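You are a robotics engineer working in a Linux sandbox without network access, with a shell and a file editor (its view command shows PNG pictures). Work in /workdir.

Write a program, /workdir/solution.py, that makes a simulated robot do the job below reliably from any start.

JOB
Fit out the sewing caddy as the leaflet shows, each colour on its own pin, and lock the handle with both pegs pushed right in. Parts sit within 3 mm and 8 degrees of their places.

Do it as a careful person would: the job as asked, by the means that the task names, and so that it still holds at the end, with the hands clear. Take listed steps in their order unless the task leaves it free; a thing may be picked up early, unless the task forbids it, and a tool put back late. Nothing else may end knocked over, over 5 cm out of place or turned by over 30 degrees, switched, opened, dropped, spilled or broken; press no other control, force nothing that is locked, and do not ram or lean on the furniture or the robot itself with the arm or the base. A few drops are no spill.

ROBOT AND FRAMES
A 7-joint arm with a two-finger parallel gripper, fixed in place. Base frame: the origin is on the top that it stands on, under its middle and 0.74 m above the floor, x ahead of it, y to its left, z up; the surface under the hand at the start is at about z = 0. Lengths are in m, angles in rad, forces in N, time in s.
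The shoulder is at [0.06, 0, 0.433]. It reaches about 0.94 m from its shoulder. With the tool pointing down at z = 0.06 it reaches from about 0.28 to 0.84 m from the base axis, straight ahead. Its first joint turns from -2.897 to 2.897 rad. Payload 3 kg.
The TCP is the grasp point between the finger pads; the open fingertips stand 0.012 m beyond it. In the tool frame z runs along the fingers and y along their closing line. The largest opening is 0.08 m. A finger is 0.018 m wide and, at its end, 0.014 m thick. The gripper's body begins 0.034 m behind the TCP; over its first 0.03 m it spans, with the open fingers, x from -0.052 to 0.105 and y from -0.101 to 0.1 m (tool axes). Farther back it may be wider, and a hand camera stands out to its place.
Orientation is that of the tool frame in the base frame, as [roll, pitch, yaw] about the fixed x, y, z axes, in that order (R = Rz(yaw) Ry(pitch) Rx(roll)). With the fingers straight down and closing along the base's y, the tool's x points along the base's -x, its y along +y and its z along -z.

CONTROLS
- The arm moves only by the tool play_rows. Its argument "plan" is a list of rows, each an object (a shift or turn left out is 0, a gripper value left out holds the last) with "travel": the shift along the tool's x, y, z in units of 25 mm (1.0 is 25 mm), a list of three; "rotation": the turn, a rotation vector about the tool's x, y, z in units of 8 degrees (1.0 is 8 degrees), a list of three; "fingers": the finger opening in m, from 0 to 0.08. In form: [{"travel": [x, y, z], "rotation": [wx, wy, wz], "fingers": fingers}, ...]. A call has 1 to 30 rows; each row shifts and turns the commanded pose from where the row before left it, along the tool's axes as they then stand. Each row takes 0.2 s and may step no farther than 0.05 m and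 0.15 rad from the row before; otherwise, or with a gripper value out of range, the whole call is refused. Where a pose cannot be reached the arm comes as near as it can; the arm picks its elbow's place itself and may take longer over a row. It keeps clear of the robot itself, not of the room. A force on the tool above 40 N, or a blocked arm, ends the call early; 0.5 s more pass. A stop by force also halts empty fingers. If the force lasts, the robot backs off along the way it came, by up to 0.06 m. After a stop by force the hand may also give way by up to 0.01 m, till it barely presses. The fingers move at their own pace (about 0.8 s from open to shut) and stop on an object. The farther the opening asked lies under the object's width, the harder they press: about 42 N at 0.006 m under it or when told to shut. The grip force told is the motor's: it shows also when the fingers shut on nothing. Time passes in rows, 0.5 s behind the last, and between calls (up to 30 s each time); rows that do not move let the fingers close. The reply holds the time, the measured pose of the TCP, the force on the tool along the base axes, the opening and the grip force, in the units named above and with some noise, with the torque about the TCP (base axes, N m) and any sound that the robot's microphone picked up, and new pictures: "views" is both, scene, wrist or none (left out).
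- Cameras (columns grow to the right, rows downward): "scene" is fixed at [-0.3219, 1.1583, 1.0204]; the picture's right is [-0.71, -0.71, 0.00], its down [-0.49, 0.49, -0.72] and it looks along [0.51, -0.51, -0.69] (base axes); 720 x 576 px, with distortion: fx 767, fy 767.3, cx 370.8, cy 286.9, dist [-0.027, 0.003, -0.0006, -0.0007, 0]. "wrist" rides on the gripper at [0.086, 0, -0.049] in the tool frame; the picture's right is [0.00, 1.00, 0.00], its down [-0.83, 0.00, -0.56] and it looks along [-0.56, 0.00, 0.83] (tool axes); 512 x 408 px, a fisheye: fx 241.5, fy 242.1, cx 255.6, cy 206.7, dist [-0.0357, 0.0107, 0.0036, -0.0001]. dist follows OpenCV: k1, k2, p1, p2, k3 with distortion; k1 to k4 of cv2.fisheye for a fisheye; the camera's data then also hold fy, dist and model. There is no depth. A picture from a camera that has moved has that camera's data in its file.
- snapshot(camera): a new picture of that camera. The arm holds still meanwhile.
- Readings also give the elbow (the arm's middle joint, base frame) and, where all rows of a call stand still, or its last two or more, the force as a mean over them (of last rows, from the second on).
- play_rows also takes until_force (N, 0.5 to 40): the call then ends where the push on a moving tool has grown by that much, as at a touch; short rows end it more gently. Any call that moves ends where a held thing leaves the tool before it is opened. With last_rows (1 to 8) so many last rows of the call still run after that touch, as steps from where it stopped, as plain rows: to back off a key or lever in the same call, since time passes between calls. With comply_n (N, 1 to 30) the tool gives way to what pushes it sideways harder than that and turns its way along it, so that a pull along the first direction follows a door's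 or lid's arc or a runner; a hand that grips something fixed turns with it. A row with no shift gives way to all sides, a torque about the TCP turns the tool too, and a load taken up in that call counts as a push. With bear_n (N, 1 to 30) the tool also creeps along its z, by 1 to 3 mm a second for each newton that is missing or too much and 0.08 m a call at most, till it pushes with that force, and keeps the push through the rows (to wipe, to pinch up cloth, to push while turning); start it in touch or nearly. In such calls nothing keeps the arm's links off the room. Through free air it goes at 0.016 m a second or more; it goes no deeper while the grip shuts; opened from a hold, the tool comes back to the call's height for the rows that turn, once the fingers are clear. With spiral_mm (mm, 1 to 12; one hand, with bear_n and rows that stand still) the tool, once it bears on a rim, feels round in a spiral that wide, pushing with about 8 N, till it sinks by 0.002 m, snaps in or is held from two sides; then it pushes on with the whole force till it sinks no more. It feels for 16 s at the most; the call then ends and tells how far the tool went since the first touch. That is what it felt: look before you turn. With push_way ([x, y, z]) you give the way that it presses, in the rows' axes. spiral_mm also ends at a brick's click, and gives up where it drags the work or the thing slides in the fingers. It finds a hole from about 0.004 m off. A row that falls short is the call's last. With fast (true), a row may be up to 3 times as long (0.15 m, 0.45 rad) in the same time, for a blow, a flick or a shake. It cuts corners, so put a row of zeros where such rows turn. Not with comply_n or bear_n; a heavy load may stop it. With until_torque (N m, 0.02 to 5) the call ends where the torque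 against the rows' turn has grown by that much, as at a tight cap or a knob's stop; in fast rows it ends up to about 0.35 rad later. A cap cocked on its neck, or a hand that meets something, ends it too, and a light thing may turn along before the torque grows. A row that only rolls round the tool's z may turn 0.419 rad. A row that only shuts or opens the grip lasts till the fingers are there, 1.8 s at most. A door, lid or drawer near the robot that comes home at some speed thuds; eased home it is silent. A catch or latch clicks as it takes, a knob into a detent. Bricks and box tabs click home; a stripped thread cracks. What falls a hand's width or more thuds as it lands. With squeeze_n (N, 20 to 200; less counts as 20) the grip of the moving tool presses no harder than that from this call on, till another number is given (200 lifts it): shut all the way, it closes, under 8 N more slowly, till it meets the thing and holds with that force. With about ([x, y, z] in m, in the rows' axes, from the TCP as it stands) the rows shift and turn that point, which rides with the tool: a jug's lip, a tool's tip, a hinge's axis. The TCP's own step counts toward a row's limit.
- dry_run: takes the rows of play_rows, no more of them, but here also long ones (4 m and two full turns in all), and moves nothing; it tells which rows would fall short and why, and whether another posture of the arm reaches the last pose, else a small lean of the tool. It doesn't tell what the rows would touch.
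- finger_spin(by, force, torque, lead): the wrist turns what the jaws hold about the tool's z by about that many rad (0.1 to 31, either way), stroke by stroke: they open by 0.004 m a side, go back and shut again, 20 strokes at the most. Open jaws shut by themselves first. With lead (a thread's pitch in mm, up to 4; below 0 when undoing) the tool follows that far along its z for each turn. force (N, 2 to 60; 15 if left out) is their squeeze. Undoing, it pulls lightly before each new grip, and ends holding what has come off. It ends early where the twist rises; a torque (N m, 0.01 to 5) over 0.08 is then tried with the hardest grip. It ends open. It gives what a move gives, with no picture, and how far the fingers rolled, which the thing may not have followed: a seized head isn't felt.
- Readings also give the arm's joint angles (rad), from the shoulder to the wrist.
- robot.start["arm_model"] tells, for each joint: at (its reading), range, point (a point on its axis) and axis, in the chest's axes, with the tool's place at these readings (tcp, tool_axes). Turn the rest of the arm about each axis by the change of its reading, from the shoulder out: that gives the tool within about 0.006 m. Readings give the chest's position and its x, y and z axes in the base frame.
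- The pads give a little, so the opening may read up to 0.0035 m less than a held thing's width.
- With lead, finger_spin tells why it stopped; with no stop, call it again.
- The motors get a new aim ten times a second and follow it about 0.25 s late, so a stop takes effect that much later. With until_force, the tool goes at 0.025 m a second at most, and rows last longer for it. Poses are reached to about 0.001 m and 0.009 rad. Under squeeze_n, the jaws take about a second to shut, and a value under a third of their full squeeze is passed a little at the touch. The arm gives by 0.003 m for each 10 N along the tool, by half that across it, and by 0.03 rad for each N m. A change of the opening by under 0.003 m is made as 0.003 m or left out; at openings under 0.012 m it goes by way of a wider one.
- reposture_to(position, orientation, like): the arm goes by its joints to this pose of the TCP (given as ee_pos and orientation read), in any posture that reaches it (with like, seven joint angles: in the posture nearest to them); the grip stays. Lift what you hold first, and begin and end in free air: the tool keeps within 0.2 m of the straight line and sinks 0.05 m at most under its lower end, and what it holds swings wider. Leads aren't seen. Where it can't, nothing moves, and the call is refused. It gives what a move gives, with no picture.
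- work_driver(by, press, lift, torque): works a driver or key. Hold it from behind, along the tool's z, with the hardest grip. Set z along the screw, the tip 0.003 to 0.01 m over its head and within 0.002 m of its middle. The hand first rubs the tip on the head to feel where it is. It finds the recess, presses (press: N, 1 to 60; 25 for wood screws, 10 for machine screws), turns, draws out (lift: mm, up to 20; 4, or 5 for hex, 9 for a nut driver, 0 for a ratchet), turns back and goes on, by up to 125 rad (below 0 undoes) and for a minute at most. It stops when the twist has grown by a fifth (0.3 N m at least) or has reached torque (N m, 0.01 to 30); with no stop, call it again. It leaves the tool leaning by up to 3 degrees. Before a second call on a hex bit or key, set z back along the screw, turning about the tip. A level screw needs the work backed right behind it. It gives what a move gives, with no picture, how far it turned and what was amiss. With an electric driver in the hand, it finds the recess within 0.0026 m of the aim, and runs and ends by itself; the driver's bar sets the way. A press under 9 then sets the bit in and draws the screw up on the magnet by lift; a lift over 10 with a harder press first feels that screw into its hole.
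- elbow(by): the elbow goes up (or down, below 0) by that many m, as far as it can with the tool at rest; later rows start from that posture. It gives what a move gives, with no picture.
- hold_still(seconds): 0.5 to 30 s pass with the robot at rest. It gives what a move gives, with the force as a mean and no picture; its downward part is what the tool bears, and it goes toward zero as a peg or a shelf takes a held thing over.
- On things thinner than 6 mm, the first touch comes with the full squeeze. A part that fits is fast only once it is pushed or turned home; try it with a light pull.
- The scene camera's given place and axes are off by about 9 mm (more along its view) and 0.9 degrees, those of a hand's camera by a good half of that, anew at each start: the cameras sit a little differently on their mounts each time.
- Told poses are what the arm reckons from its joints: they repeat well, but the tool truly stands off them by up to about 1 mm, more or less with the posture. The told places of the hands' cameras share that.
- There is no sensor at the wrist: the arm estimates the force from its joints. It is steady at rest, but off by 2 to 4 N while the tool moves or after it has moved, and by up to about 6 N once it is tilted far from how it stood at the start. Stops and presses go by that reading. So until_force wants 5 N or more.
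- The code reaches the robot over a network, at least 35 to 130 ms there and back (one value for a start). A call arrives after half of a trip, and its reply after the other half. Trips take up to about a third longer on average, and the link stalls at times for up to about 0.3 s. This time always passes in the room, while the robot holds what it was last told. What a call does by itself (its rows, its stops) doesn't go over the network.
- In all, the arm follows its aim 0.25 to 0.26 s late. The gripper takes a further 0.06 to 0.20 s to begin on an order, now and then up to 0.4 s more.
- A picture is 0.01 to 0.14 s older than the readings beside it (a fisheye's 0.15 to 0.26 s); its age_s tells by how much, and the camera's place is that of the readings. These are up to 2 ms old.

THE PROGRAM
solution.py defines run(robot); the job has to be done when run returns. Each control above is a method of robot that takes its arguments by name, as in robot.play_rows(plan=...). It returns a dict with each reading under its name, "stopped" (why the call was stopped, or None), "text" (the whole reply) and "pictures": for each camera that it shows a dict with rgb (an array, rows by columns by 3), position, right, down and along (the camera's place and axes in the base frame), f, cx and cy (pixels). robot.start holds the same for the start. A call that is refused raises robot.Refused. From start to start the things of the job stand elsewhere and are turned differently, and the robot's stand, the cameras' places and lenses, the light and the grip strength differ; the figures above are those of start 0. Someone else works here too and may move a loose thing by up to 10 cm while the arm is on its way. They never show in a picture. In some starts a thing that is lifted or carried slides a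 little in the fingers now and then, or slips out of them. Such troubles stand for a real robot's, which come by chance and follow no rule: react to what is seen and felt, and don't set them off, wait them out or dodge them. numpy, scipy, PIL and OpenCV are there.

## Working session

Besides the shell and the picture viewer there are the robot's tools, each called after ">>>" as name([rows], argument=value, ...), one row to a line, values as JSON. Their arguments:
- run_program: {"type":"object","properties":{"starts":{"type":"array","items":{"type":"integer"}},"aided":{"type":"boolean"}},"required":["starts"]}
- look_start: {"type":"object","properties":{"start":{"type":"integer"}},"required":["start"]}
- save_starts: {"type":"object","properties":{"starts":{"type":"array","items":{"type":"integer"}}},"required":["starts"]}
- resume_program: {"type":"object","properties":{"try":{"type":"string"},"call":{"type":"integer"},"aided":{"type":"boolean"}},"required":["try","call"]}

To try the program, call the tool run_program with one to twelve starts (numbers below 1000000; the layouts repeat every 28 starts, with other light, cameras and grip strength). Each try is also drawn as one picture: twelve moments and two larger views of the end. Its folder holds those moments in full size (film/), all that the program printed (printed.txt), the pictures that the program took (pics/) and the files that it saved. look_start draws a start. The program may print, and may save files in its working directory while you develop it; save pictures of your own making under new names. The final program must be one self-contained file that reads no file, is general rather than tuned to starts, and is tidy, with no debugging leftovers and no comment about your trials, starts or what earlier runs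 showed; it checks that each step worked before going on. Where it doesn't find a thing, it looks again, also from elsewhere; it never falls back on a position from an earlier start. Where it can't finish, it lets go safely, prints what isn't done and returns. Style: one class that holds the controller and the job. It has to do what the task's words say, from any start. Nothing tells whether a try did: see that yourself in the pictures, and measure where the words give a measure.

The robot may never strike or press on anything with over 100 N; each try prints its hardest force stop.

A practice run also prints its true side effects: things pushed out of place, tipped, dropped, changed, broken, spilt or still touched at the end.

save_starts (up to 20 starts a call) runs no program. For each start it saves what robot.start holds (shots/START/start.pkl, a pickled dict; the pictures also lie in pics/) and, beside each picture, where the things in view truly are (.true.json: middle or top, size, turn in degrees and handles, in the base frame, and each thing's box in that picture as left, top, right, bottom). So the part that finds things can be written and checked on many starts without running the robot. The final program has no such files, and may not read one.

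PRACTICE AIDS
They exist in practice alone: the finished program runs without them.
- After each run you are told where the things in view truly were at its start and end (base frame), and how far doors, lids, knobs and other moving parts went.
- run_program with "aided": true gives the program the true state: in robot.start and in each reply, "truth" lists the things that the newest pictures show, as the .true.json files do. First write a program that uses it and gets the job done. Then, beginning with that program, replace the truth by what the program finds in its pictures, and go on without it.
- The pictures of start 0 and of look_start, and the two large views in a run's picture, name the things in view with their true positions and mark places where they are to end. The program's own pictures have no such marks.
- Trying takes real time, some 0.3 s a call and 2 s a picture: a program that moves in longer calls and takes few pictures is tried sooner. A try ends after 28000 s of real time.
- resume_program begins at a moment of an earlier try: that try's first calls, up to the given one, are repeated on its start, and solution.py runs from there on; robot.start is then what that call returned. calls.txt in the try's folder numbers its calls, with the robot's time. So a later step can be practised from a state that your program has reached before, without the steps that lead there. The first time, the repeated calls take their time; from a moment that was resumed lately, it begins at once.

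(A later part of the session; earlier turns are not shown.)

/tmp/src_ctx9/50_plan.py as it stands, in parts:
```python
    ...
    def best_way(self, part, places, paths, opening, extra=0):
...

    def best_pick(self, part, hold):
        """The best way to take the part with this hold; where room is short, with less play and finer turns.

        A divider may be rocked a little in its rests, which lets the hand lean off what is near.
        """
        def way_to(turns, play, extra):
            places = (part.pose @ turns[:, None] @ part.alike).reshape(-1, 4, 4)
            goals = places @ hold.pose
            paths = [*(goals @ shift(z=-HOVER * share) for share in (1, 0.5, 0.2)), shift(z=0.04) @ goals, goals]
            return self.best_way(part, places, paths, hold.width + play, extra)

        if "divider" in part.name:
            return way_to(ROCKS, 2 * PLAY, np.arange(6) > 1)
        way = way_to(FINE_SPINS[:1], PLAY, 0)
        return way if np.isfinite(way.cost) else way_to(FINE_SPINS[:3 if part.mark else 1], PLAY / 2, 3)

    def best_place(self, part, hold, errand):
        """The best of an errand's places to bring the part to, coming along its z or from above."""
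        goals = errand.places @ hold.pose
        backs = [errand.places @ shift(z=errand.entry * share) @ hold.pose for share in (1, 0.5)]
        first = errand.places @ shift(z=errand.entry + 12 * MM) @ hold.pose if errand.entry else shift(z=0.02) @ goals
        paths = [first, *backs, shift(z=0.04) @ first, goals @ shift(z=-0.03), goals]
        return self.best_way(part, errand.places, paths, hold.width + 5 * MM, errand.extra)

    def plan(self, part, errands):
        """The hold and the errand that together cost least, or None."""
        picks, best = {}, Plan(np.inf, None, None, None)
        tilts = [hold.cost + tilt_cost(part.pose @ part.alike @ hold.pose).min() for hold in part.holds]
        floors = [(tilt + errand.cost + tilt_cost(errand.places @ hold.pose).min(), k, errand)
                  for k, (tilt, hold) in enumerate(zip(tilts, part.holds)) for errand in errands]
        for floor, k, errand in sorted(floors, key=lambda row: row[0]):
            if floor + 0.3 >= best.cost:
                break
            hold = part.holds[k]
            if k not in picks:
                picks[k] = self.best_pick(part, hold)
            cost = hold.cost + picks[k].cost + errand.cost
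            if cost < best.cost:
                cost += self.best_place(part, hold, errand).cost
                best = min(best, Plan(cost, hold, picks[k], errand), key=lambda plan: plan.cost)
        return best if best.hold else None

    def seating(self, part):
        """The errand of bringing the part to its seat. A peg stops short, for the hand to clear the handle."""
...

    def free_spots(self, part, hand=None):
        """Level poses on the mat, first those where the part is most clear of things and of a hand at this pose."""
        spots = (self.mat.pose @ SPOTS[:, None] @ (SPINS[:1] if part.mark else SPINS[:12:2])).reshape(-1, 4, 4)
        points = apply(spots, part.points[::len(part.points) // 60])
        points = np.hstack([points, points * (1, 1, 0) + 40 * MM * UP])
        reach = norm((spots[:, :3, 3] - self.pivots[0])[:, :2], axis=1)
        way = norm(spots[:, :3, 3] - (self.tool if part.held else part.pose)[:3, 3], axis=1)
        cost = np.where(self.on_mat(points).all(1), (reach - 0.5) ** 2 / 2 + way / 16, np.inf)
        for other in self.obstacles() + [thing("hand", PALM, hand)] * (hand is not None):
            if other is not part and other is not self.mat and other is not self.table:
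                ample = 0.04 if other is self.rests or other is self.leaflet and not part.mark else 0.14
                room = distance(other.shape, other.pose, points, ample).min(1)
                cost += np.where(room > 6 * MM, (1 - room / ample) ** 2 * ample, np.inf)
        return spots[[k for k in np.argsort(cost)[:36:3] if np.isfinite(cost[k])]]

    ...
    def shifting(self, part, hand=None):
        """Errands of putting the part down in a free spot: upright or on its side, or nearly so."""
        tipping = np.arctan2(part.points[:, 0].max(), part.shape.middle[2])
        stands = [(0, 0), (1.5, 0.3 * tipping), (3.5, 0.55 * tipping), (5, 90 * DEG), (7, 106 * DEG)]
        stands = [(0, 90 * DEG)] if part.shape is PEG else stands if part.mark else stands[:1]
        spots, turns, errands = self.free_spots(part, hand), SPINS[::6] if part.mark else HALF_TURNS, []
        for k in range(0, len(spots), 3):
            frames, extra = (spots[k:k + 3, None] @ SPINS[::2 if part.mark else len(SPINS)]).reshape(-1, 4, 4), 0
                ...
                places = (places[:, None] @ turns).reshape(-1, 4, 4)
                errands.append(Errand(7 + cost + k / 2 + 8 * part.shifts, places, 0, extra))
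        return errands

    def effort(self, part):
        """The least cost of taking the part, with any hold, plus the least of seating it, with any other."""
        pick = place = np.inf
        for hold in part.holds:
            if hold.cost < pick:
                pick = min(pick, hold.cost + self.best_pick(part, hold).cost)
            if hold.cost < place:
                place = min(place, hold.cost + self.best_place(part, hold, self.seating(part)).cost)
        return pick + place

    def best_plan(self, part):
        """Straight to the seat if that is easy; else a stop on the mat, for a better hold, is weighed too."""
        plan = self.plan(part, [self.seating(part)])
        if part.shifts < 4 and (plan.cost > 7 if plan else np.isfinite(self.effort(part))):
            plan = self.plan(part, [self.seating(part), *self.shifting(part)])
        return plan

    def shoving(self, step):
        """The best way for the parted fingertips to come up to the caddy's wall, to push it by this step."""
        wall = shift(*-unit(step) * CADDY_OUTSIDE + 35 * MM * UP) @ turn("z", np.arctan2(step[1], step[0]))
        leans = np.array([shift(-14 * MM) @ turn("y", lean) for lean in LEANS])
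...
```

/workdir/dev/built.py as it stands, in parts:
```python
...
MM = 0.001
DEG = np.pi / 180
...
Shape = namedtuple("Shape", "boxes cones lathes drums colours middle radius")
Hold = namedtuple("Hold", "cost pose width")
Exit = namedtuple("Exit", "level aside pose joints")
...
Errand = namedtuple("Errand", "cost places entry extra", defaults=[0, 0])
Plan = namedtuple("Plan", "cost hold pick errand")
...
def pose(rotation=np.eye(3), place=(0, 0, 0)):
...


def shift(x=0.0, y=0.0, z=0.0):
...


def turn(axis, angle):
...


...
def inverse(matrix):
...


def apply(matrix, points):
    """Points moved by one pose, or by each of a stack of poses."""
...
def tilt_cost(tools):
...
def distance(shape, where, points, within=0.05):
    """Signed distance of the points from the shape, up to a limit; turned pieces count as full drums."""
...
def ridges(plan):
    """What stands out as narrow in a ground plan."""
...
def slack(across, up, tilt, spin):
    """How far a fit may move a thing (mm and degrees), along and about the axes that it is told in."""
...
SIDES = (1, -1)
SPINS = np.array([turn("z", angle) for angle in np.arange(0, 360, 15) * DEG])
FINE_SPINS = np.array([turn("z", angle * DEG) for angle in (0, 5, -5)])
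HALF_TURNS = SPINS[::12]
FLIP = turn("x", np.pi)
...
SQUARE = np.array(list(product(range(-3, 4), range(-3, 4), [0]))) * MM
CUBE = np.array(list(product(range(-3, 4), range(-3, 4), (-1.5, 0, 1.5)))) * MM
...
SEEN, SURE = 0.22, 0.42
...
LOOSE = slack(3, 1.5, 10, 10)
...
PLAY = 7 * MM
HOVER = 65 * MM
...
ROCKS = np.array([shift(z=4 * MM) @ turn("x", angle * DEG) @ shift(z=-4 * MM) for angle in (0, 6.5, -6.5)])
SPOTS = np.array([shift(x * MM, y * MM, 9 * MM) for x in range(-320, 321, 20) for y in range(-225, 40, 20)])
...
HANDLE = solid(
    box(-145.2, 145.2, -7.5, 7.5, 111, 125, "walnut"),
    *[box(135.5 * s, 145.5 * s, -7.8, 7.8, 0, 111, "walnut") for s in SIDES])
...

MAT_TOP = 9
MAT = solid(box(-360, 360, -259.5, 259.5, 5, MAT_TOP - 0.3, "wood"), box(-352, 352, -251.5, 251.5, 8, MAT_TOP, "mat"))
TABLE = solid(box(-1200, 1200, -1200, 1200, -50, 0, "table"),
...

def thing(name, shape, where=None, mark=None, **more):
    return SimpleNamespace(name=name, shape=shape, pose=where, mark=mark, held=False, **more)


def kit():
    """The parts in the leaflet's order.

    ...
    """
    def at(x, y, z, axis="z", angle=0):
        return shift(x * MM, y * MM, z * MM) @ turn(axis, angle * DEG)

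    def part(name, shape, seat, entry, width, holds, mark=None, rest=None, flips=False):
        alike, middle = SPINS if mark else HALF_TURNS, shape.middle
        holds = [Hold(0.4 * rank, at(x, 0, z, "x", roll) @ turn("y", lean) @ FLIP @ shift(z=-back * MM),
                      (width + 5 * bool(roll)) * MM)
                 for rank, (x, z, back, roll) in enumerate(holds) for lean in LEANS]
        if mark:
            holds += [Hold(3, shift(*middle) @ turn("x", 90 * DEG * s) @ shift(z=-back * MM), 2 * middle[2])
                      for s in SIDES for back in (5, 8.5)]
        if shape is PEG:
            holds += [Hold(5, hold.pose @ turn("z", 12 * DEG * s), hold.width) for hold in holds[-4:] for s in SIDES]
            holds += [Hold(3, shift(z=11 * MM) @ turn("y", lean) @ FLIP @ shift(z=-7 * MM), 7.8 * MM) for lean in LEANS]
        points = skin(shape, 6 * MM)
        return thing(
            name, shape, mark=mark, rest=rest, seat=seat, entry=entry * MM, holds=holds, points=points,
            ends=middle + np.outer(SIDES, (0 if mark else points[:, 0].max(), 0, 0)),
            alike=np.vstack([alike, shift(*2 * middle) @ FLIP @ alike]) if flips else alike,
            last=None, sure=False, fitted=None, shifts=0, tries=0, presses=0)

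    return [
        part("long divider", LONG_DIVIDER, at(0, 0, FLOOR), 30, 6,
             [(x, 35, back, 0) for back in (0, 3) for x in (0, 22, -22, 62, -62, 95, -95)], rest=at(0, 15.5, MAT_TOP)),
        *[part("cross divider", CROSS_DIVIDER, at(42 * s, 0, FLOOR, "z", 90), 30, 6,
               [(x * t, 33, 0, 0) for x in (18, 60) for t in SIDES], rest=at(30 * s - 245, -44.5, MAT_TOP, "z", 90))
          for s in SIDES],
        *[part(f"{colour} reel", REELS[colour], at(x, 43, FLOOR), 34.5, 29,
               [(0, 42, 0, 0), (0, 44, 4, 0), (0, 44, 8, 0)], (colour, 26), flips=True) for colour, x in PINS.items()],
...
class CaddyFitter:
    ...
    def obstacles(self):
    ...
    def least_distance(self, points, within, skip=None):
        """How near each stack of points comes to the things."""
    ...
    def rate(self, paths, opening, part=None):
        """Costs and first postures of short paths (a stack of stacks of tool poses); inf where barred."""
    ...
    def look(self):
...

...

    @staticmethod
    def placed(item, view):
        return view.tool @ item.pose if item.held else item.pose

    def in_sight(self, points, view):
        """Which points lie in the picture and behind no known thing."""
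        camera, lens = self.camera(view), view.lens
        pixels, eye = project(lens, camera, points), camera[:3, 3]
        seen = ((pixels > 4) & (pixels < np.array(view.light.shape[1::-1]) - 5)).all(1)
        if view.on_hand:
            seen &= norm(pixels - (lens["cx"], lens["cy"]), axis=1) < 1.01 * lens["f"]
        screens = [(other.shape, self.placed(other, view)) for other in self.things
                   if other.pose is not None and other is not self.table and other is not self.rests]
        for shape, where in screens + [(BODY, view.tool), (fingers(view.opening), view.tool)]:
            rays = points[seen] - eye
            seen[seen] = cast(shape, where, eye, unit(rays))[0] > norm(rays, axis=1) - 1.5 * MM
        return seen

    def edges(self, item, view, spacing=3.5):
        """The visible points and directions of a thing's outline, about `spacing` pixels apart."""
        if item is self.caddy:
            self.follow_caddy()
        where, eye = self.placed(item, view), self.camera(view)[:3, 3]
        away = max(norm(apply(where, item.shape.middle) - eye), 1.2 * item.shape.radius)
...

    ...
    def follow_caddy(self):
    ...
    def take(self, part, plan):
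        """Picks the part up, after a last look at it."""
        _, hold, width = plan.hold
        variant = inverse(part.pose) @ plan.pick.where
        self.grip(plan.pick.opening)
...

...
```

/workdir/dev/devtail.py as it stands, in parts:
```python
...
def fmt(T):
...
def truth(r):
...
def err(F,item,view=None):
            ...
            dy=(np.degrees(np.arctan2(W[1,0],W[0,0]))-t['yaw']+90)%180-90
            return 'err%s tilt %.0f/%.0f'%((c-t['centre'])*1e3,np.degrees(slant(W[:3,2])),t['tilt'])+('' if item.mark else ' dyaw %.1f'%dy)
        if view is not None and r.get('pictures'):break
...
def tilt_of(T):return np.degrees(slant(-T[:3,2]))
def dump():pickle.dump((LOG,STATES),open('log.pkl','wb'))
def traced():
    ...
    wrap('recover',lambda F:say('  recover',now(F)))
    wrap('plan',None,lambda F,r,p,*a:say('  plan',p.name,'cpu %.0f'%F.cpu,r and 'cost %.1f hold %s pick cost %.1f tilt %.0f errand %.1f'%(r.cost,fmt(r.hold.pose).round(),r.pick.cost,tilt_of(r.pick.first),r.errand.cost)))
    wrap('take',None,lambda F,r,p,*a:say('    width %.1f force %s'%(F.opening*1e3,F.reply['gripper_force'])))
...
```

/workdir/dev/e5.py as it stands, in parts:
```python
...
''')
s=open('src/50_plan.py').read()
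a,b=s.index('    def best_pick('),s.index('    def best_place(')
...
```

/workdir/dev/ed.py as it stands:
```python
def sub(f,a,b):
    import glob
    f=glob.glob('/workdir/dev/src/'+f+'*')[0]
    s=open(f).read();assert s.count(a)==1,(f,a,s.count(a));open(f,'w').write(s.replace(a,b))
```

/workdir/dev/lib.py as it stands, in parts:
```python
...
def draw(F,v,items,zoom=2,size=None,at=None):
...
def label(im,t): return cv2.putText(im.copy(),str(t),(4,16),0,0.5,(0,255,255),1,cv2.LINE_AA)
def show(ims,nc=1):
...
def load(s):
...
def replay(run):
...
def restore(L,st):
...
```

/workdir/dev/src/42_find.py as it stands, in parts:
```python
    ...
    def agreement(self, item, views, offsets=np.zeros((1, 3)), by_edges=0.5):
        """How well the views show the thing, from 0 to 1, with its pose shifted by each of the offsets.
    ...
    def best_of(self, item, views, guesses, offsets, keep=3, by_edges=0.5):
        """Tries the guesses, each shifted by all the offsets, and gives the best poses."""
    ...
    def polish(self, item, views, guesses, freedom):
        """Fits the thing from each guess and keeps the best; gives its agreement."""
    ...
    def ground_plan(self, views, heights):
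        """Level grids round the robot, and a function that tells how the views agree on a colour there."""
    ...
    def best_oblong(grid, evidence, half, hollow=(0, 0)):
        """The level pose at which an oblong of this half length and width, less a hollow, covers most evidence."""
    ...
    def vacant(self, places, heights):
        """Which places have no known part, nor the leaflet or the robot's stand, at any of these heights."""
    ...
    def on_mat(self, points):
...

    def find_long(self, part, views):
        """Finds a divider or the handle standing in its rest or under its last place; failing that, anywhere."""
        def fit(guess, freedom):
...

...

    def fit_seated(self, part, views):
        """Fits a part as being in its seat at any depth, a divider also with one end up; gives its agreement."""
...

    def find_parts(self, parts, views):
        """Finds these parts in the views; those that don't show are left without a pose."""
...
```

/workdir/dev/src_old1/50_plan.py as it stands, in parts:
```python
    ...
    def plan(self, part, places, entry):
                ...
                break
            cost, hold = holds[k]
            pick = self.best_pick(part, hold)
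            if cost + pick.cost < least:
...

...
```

View /workdir/pics/a.png

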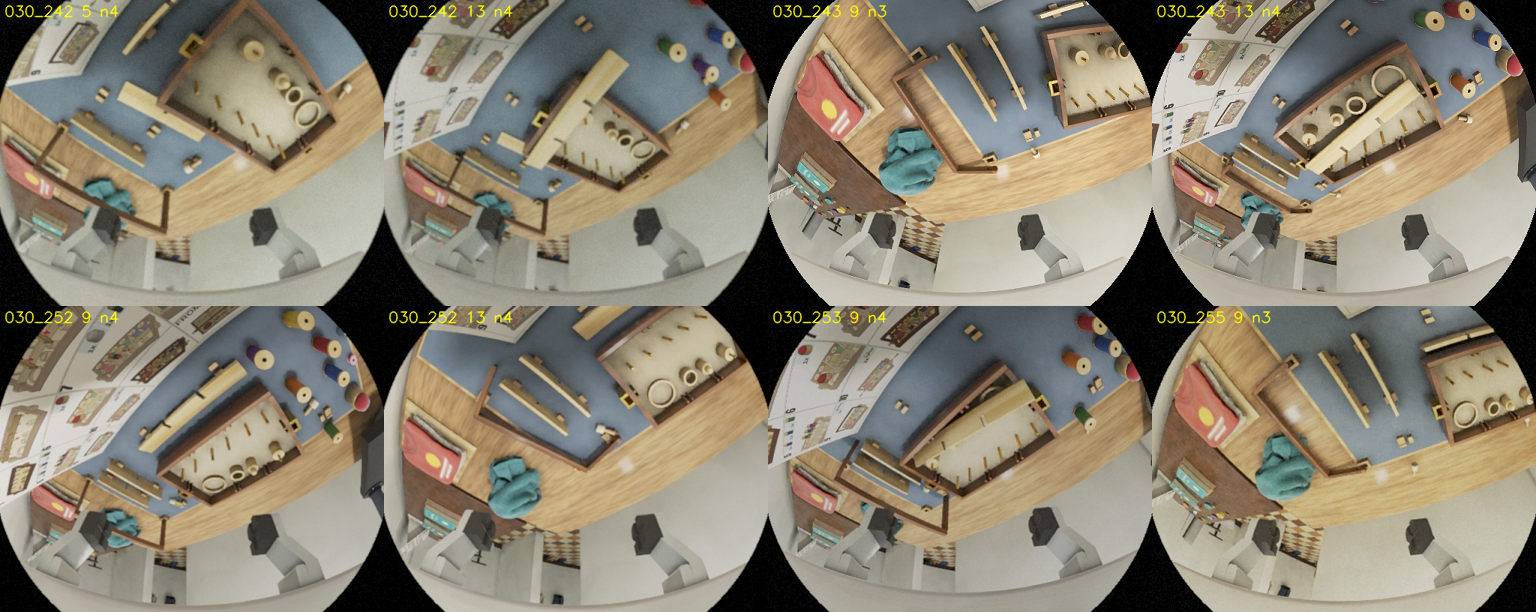

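```bash
cd /workdir/dev; cat > e1.py <<'E'
from ed import sub
import re
s=open('src/42_find.py').read()
a=s.index('    def find_long(');b=s.index('    def fit_seated(')
s=s[:a]+'''    def fit_long(self, part, views, guesses, freedom):
        """The agreement and pose of a long part's best fit from these guesses; it may not run through another."""
        score = self.polish(part, views, guesses, freedom)
        points = apply(part.pose, part.points)
        others = [other for other in self.parts if other is not part and other.pose is not None]
        overlap = sum((distance(other.shape, other.pose, points) < 1 * MM).mean() for other in others)
        return score * (overlap < 0.15), part.pose

    def fit_standing(self, part, views, guess):
        guesses = [guess @ turn("z", k * DEG) for k in (-4, -2, 0, 2, 4)]
        return self.fit_long(part, views, self.best_of(part, views, guesses, 2.5 * SQUARE, keep=2), slack(3, 1, 1, 2))

    def fit_tumbled(self, part, views, standing):
        """Fits a long part that has fallen over near this standing pose, or on to something there."""
        middle = shift(*part.shape.middle)
        centre = standing @ shift(z=0.06)
        guesses = [centre @ turn("z", yaw * DEG) @ turn("x", roll * DEG) @ inverse(middle)
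                   for yaw in range(-21, 22, 3) for roll in (0, 30, -30, 60, -60, 75, -75, 90, -90, 105, -105)]
        offsets = np.array(list(product([0], range(-90, 91, 4), range(-57, 4, 4)))) * MM @ standing[:3, :3].T
        slides = np.array(list(product(range(-44, 45, 2), (-2, 0, 2), (-2, 0, 2)))) * MM @ standing[:3, :3].T
        fits = []
        for rough in self.best_of(part, views, guesses, offsets, keep=6, by_edges=0.3):
            guesses = [rough @ middle @ turn("y", y * DEG) @ turn("z", z * DEG) @ flip @ inverse(middle)
                       for y, z in [(0, 0), *product((-5, -1.5, 1.5, 5), repeat=2)] for flip in (np.eye(4), FLIP)]
            fits.append(self.fit_long(part, views, self.best_of(part, views, guesses, slides, keep=2), LOOSE))
        return max(fits, key=lambda fit: fit[0])

    def find_long(self, part, views):
        """Finds a divider or the handle standing in its rest or under its last place; else anywhere, or fallen."""
        places = [self.mat.pose @ part.rest]
        if part.last is not None:
            places.append(shift(*apply(part.last, part.shape.middle)[:2], MAT_TOP * MM)
                          @ turn("z", np.arctan2(*part.last[1::-1, 0])))
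        fits = [self.fit_standing(part, views, place) for place in places]
        if part.last is not None:
            fits.append(self.fit_long(part, views, self.best_of(part, views, [part.last], 2 * CUBE, keep=1), LOOSE))
        if max(score for score, _ in fits) < SURE:
            part.pose = None
            top = MAT_TOP * MM + part.points[:, 2].max() - 5 * MM
            grid, votes = self.ground_plan(views, [top])
            evidence = votes(part.shape.colours[0]) * self.vacant(grid, [top]) * self.on_mat(grid)
            where = self.best_oblong(grid, ridges(evidence), (part.points[:, 0].max(), 5 * MM))
            fits.append(self.fit_standing(part, views, shift(z=MAT_TOP * MM) @ where))
        if max(score for score, _ in fits) < SURE:
            fits.append(self.fit_tumbled(part, views, places[-1]))
        score, part.pose = max(fits, key=lambda fit: fit[0])
        return score

'''+s[b:]
open('src/42_find.py','w').write(s)
E
python e1.py; cat > t95.py <<'E'
from lib import *
cases=[(f.split('/')[3].replace('start',''),k) for f in sorted(glob.glob('/workdir/runs/030_*/log.pkl')) for k in (5,9,13)]+[('029_230',9)]
if len(sys.argv)>2:cases=eval(sys.argv[2])
for run,k in cases[int(sys.argv[1])::2]:
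    L,S=replay(run)
    if k>=len(S) or S[k]['tag'] not in('landed','find'):continue
    F,V,(p,)=restore(L,S[k]);t=time.time()
    for q in F.parts:
        if q.pose is None and q is not p and not q.mark:
            try:q.pose=pickle.load(open('/tmp/found_%s_%s.pkl'%(run,q.name[:4]),'rb'))
            except Exception:pass
    if run=='029_230':p.last=S[7]['things'][6]['last']
    F.find_parts([p],V);pickle.dump(p.pose,open('/tmp/found_%s_%s.pkl'%(run,p.name[:4]),'wb'))
    print(run,k,p.name,'%.2f'%(F.agreement(p,V)[0] if p.pose is not None else 0),err(F,p),'%.0fs'%(time.time()-t),flush=True)
E
(OMP_NUM_THREADS=1 python t95.py 0 >/tmp/o0 2>&1 & OMP_NUM_THREADS=1 python t95.py 1 >/tmp/o1 2>&1; wait); sort /tmp/o0 /tmp/o1
```

```text
029_230 9 long divider 0.52 err[ 0.22  0.99 -0.58] tilt 68/66 dyaw 0.4 31s
030_241 13 handle 0.57 err[-0.32  0.21 -0.44] tilt 1/0 dyaw 0.3 1s
030_241 5 long divider 0.46 err[ 0.13  0.57 -0.53] tilt 1/0 dyaw 0.0 2s
030_241 9 cross divider 0.56 err[ 0.85  0.05 -0.2 ] tilt 0/0 dyaw 0.0 2s
030_242 13 long divider 0.57 err[-0.49  0.3  -0.26] tilt 91/92 dyaw 0.3 36s
030_242 5 cross divider 0.67 err[-0.18  0.17 -0.22] tilt 92/90 dyaw -0.4 31s
030_242 9 handle 0.54 err[-0.29  0.07  0.33] tilt 0/0 dyaw -0.4 1s
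030_243 13 long divider 0.60 err[ 0.29  0.41 -0.66] tilt 92/91 dyaw -0.6 35s
030_243 5 cross divider 0.55 err[ 0.63  0.1  -0.08] tilt 0/0 dyaw -0.1 2s
030_243 9 handle 0.51 err[  1.65   0.49 -12.74] tilt 105/105 dyaw -0.5 23s
030_244 13 long divider 0.47 err[ 0.44  0.98 -0.09] tilt 0/0 dyaw 0.1 2s
030_244 5 handle 0.57 err[ 0.06  0.93 -0.1 ] tilt 1/0 dyaw 0.3 1s
030_244 9 cross divider 0.57 err[0.3  1.05 0.38] tilt 1/0 dyaw -0.2 2s
030_252 13 handle 0.57 err[ 2.15 -1.39 -0.81] tilt 90/90 dyaw 0.3 30s
030_252 5 cross divider 0.58 err[ 1.64 -1.07 -0.66] tilt 1/0 dyaw -0.1 2s
030_252 9 long divider 0.65 err[ 1.92 -0.42 -1.04] tilt 63/65 dyaw -0.2 32s
030_253 5 handle 0.58 err[-0.49 -0.56  0.45] tilt 0/0 dyaw -0.2 2s
030_253 9 long divider 0.61 err[ 0.26 -0.02  0.59] tilt 33/35 dyaw -0.3 35s
030_254 13 long divider 0.47 err[-0.17  0.16 -0.42] tilt 1/0 dyaw 0.2 2s
030_254 5 cross divider 0.56 err[ 0.53  0.49 -0.17] tilt 0/0 dyaw 0.0 2s
030_254 9 handle 0.57 err[-0.2   0.58 -0.45] tilt 0/0 dyaw 0.0 2s
030_255 13 cross divider 0.55 err[-0.3   0.37  0.82] tilt 0/0 dyaw 0.1 2s
030_255 5 long divider 0.45 err[-1.05  0.83  0.67] tilt 2/0 dyaw 0.2 2s
030_255 9 handle 0.51 err[-1.19  2.01 -8.05] tilt 104/100 dyaw 0.4 23s
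```

```bash
cd /workdir/dev; cat > t96.py <<'E'
from lib import *
ims=[]
for run,k in (('030_243',9),('030_255',9)):
    L,S=replay(run);F,V,(p,)=restore(L,S[k]);p.pose=pickle.load(open('/tmp/found_%s_hand.pkl'%run,'rb'))
    t=[t for v in V for t in truth(L[v.lens['call']][2]) if 'handle' in t['name']][0];print(t['centre'],t['size'],apply(p.pose,p.points)[:,2].min(),fmt(p.pose))
    for v in V:ims.append(label(draw(F,v,[p],1.7,(510,440),apply(p.pose,p.shape.middle)),run))
show(ims,3)
E
OMP_NUM_THREADS=1 python t96.py
```

```text
[0.314, 0.874, 0.027] [0.291, 0.016, 0.126] -0.024228419250154815 [ 307.14  814.73   30.46 -105.11   -5.96   -6.5 ]
[0.329, 0.894, 0.024] [0.291, 0.016, 0.126] -0.01597076902922062 [ 329.21  835.38   31.05 -104.01    3.78    0.38]
```

View /workdir/pics/a.png

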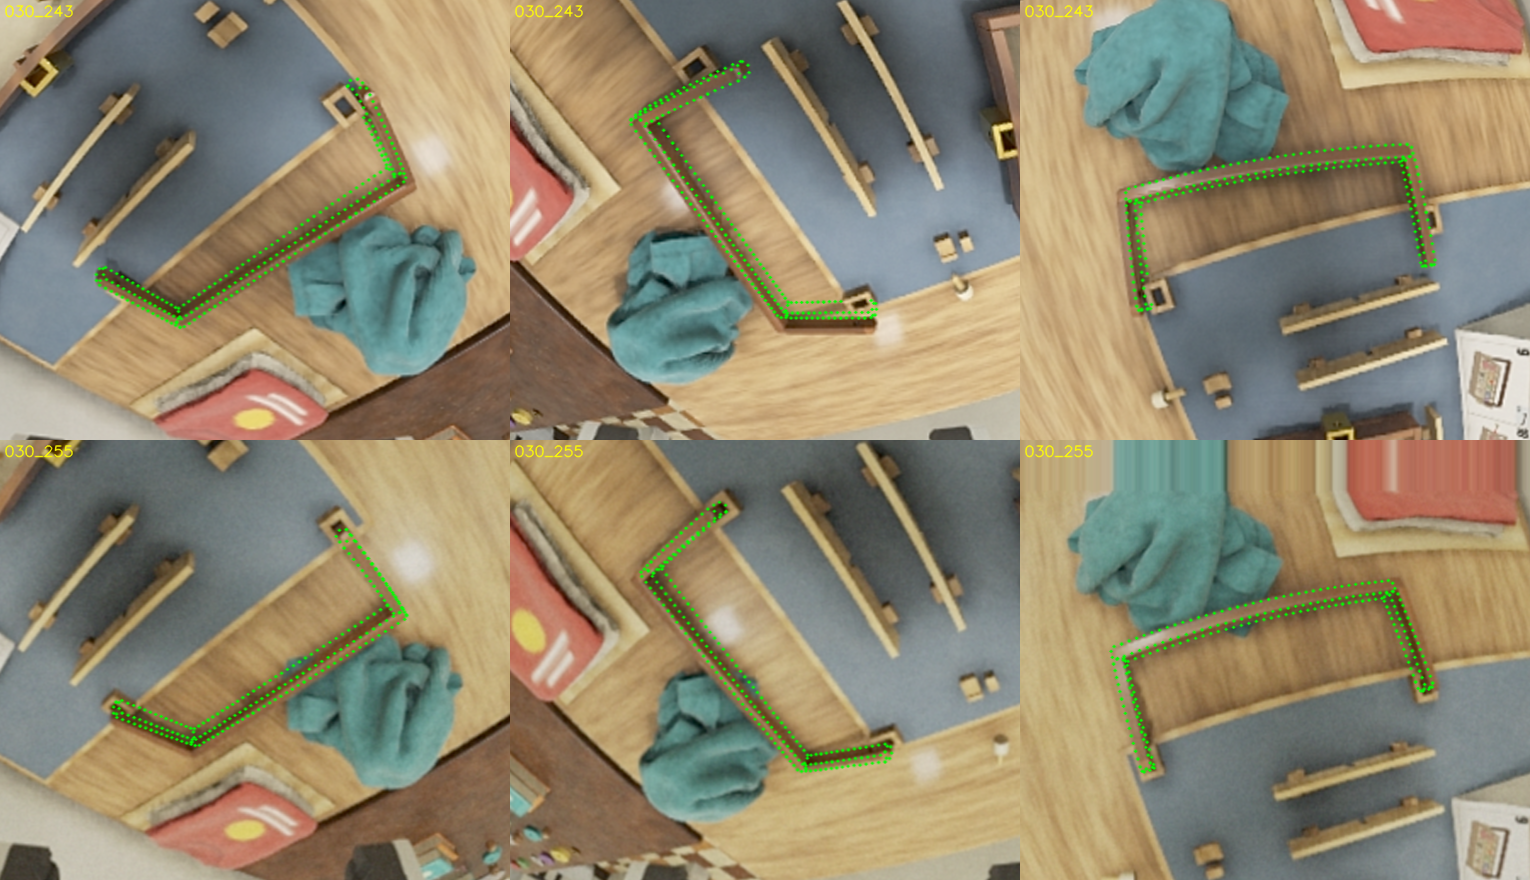

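```bash
cd /workdir/dev; cat > e1.py <<'E'
from ed import sub
sub('42_','''        """The agreement and pose of a long part's best fit from these guesses; it may not run through another."""
        score = self.polish(part, views, guesses, freedom)
        points = apply(part.pose, part.points)
        others = [other for other in self.parts if other is not part and other.pose is not None]
        overlap = sum((distance(other.shape, other.pose, points) < 1 * MM).mean() for other in others)
        return score * (overlap < 0.15), part.pose
''','''        """The agreement and pose of a long part's best fit from these guesses; it may not run through a thing."""
        score = self.polish(part, views, guesses, freedom)
        points = apply(part.pose, part.points)
        overlap = sum((distance(other.shape, other.pose, points) < (0 if other in self.parts else -2.5 * MM)).mean()
                      for other in self.obstacles() if other is not part and other is not self.rests)
        return score * max(1 - 4 * overlap, 0), part.pose
''')
sub('42_','''            guesses = [rough @ middle''','''            rough = shift(z=max(-apply(rough, part.points)[:, 2].min(), 0)) @ rough
            guesses = [rough @ middle''')
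sub('20_','''def thing(name, shape, where=None, mark=None, **more):
    return SimpleNamespace(''','''def thing(name, shape, where=None, mark=None, **more):
    return SimpleNamespace(''')
sub('42_',"(0 if other in self.parts else -2.5 * MM)","-2.5 * MM * (not hasattr(other, 'seat'))")
E
python e1.py; C="[('030_243',9),('030_255',9),('030_252',13),('030_253',9),('030_243',13),('029_230',9)]"; (OMP_NUM_THREADS=1 python t95.py 0 "$C" >/tmp/o0 2>&1 & OMP_NUM_THREADS=1 python t95.py 1 "$C" >/tmp/o1 2>&1; wait); sort /tmp/o0 /tmp/o1
```

```text
029_230 9 long divider 0.52 err[ 0.22  0.99 -0.58] tilt 68/66 dyaw 0.4 30s
030_243 13 long divider 0.60 err[ 0.29  0.41 -0.66] tilt 92/91 dyaw -0.6 37s
030_243 9 handle 0.53 err[-0.22 -0.95 -0.61] tilt 105/105 dyaw -0.2 25s
030_252 13 handle 0.56 err[ 2.07 -1.37 -0.44] tilt 90/90 dyaw 0.3 32s
030_253 9 long divider 0.61 err[ 0.26 -0.02  0.59] tilt 33/35 dyaw -0.3 34s
030_255 9 handle 0.52 err[-0.82  0.45 -0.44] tilt 102/100 dyaw 0.4 26s
```

```bash
cd /workdir/dev; cat > e1.py <<'E'
from ed import sub
sub('42_','''        points = apply(part.pose, part.points)
        overlap = sum((distance(other.shape, other.pose, points) < -2.5 * MM * (not hasattr(other, 'seat'))).mean()
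''','''        core = apply(part.pose, part.points * (1, 0, 1))
        overlap = sum((distance(other.shape, other.pose, core) < -1.5 * MM).mean()
''')
sub('00_','Hold = namedtuple("Hold", "cost pose width")','Hold = namedtuple("Hold", "cost pose width rock play", defaults=[np.eye(4), 0])')
sub('20_','''def kit():''','''def at(x, y, z, axis="z", angle=0):
    return shift(x * MM, y * MM, z * MM) @ turn(axis, angle * DEG)


def rescue_holds(shape):
    """Holds for a long part that has fallen over.

    The handle is taken by an arm. A divider is pinched across its width, or, where a finger can get
    under its top edge, rocked up by the closing jaws till it lies flat between them.
    """
    def grasp(point, lean, back):
        return point @ turn("y", lean * DEG) @ FLIP @ shift(z=-back * MM)

    if shape is HANDLE:
        return [Hold(3 + back / 5, grasp(at(140.5 * s, 0, z, "z", 90), lean * t, back), 10 * MM)
                for s, t, z, back, lean in product(SIDES, SIDES, (80, 45), (3, 8, 11), range(40, 151, 10))]
    holds = []
    for x, s, back in product((20, -20, 60, -60), SIDES, (0, 4)):
        for rock, lean in product((20, 32, 42), (0, 20, -20)):
            lift = 33 * np.tan(rock * DEG)
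            holds.append(Hold(2 + back / 2, grasp(at(x, 0, 35), lean, back), 6 * MM,
                              at(0, 0, 35, "x", rock * s) @ at(0, -lift * s, -35), 2 * lift * MM))
        holds += [Hold(2 + abs(skew) / 10 + back / 4, grasp(at(x, 0, 18, "x", 90 * s + skew), 0, depth), 36 * MM)
                  for skew in range(-24, 25, 12) for depth in [6 + back - 0.3 * abs(skew)]]
    return holds


def kit():''')
sub('20_','''    def at(x, y, z, axis="z", angle=0):
        return shift(x * MM, y * MM, z * MM) @ turn(axis, angle * DEG)

    def part(''','''    def part(''')
sub('20_','''holds=holds, points=points,
''','''holds=holds, points=points,
            rescues=[] if mark else rescue_holds(shape),
''')
sub('20_','''MAT_TOP = 9
''','''# Where a divider can lie on the caddy's rim, its top edge standing out: x, y and the turn of its pose.
LEDGES = [(x, -67.5 * s, 90 - 90 * s) for x in (0, 48, -48) for s in SIDES] + [(112.5 * s, 0, 90 * s) for s in SIDES]

MAT_TOP = 9
''')
s=open('src/50_plan.py').read()
a=s.index('    def best_pick(');b=s.index('    def best_place(')
s=s[:a]+'''    @staticmethod
    def holds_for(part):
        return part.holds + part.rescues * int(part.pose[2, 2] < 0.95)

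    def best_pick(self, part, hold):
        """The best way to take the part with this hold; where room is short, with less play and finer turns.

        A divider may be rocked a little in its rests, which lets the hand lean off what is near.
        """
        def way_to(turns, play, extra):
            places = (part.pose @ turns[:, None] @ part.alike @ hold.rock).reshape(-1, 4, 4)
            goals = places @ hold.pose
            paths = [*(goals @ shift(z=-HOVER * share) for share in (1, 0.5, 0.2)), shift(z=0.04) @ goals, goals]
            if hold.play:
                extra = np.where(places[:, 2, 2] > part.pose[2, 2], extra, np.inf)
            return self.best_way(part, places, paths, hold.width + hold.play + play, extra)

        if "divider" in part.name and part.pose[2, 2] >= 0.95:
            return way_to(ROCKS, 2 * PLAY, np.arange(6) > 1)
        way = way_to(FINE_SPINS[:1], PLAY, 0)
        return way if np.isfinite(way.cost) else way_to(FINE_SPINS[:3 if part.mark else 1], PLAY / 2, 3)

'''+s[b:]
open('src/50_plan.py','w').write(s)
sub('50_','''        picks, best = {}, Plan(np.inf, None, None, None)
        tilts = [hold.cost + tilt_cost(part.pose @ part.alike @ hold.pose).min() for hold in part.holds]
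''','''        holds, picks, best = self.holds_for(part), {}, Plan(np.inf, None, None, None)
        tilts = [hold.cost + tilt_cost(part.pose @ part.alike @ hold.rock @ hold.pose).min() for hold in holds]
''')
sub('50_',"enumerate(zip(tilts, part.holds))","enumerate(zip(tilts, holds))")
sub('50_',"            hold = part.holds[k]\n","            hold = holds[k]\n")
sub('50_','''        for hold in part.holds:
            if hold.cost < pick''','''        for hold in self.holds_for(part):
            if hold.cost < pick''')
sub('50_','''    def free_spots(self, part, hand=None):
        """Level poses on the mat, first those where the part is most clear of things and of a hand at this pose."""
        spots = (self.mat.pose @ SPOTS[:, None] @ (SPINS[:1] if part.mark else SPINS[:12:2])).reshape(-1, 4, 4)
''','''    def free_spots(self, part, turns, hand=None):
        """Poses on the mat, first those where the part is most clear of things and of a hand at this pose."""
        spots = (self.mat.pose @ SPOTS[:, None] @ turns).reshape(-1, 4, 4)
''')
sub('50_',"        return spots[[k for k in np.argsort(cost)[:36:3] if np.isfinite(cost[k])]]","        return spots[[k for k in np.argsort(cost)[::3] if np.isfinite(cost[k])]]")
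sub('50_','''        spots, turns, errands = self.free_spots(part, hand), SPINS[::6] if part.mark else HALF_TURNS, []
''','''        spots = self.free_spots(part, SPINS[:1] if part.mark else SPINS[:12:2], hand)[:12]
        turns, errands = SPINS[::6] if part.mark else HALF_TURNS, []
''')
sub('50_','''places, 0, extra))
        return errands
''','''places, 0, extra))
        return errands + self.relaying(part)

    def relaying(self, part):
        """The errand, for a fallen long part, of laying it where it can be raised: a divider on the caddy's rim."""
        if part.mark or (self.tool @ part.pose if part.held else part.pose)[2, 2] >= 0.95:
            return []
        if part.shape is HANDLE:
            places = self.free_spots(part, SPINS[::2] @ at(0, 62.5, 7.8, "x", 90))[:60]
        else:
            places = self.caddy.pose @ [at(x, y, 53, "z", yaw) @ turn("x", 90 * DEG) for x, y, yaw in LEDGES]
            places = places[self.least_distance(apply(places, part.points), 0.01, part) > -1 * MM]
        if not len(places):
            return []
        costs, seats = [], self.seating(part).places
        for hold, variant in product(part.rescues, part.alike):
            goals = places @ variant @ hold.rock @ hold.pose
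            if tilt_cost(goals[0]) + (tilt := tilt_cost(seats @ hold.pose).min()) < 5.5:
                paths = np.stack([goals @ shift(z=-HOVER), goals], 1)
                costs.append(hold.cost + tilt + self.rate(paths, hold.width + hold.play + PLAY, part)[0])
        extra = np.min(costs, 0).repeat(2)
        return [Errand(7 + 8 * part.shifts, (places[:, None] @ HALF_TURNS).reshape(-1, 4, 4), 0, extra)]
''')
sub('60_',"        _, hold, width = plan.hold\n","        hold, width = plan.hold.pose, plan.hold.width\n")
E
python e1.py; cat > t97.py <<'E'
from lib import *
cases=eval(sys.argv[2])
for run,k in cases[int(sys.argv[1])::2]:
    L,S=replay(run);F,V,(p,)=restore(L,S[k]);t=time.time()
    for q in F.parts:
        if (q.pose is None or q is p) and not q.mark:
            try:q.pose=pickle.load(open('/tmp/found_%s_%s.pkl'%(run,q.name[:4]),'rb'))
            except Exception:pass
    if p.shape is HANDLE:
        for q in F.parts[:-3]:q.fitted=q.seat
        F.follow_caddy()
    for step in range(3):
        P=F.best_plan(p)
        if not P:print(run,k,p.name,'no plan; effort',F.effort(p),'%.0fs'%(time.time()-t));break
        w=F.best_place(p,P.hold,P.errand)
        print(run,k,p.name,'cost %.1f'%P.cost,'hold',fmt(P.hold.pose).round(),'play %.0f'%(P.hold.play*1e3),'pick %.1f tilt %.0f'%(P.pick.cost,tilt_of(P.pick.first)),'-> seat' if P.errand.entry else fmt(inverse(F.mat.pose)@w.where).round(),'tilt %.0f'%tilt_of(w.first),'%.0fs'%(time.time()-t),flush=True)
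        if P.errand.entry:break
        p.pose=w.where;p.shifts+=1
E
C="[('030_242',5),('030_242',13),('030_243',9),('030_255',9),('030_252',13),('030_252',9),('030_253',9),('030_243',13),('029_230',9)]"; (OMP_NUM_THREADS=1 python t97.py 0 "$C" >/tmp/o0 2>&1 & OMP_NUM_THREADS=1 python t97.py 1 "$C" >/tmp/o1 2>&1; wait); cat /tmp/o0 /tmp/o1 | sed 's/  */ /g'
```

```text
030_242 5 cross divider no plan; effort inf 6s
030_243 9 handle no plan; effort inf 38s
030_252 13 handle cost 23.8 hold [-140. -8. 45. -90. -90. 0.] play 0 pick 0.3 tilt 0 [ 197. -105. 17. -90. 0. -90.] tilt 0 27s
030_252 13 handle cost 11.6 hold [-140. -10. 84. -180. -70. 90.] play 0 pick 0.9 tilt 20 -> seat tilt 70 34s
030_253 9 long divider cost 2.1 hold [ 20. 0. 35. 180. 0. 0.] play 41 pick 0.1 tilt 7 -> seat tilt 0 0s
029_230 9 long divider no plan; effort inf 10s
030_242 13 long divider cost 6.7 hold [-20. 0. 35. 180. -20. 0.] play 59 pick 4.4 tilt 51 -> seat tilt 18 1s
030_255 9 handle no plan; effort inf 41s
030_252 9 long divider no plan; effort inf 10s
030_243 13 long divider cost 14.9 hold [60. 6. 18. 90. 0. 0.] play 0 pick 1.3 tilt 5 [ -69. -179. 63. 90. 0. -8.] tilt 0 14s
030_243 13 long divider cost 4.6 hold [ 20. 0. 35. 180. 0. 0.] play 59 pick 2.6 tilt 48 -> seat tilt 0 14s
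```

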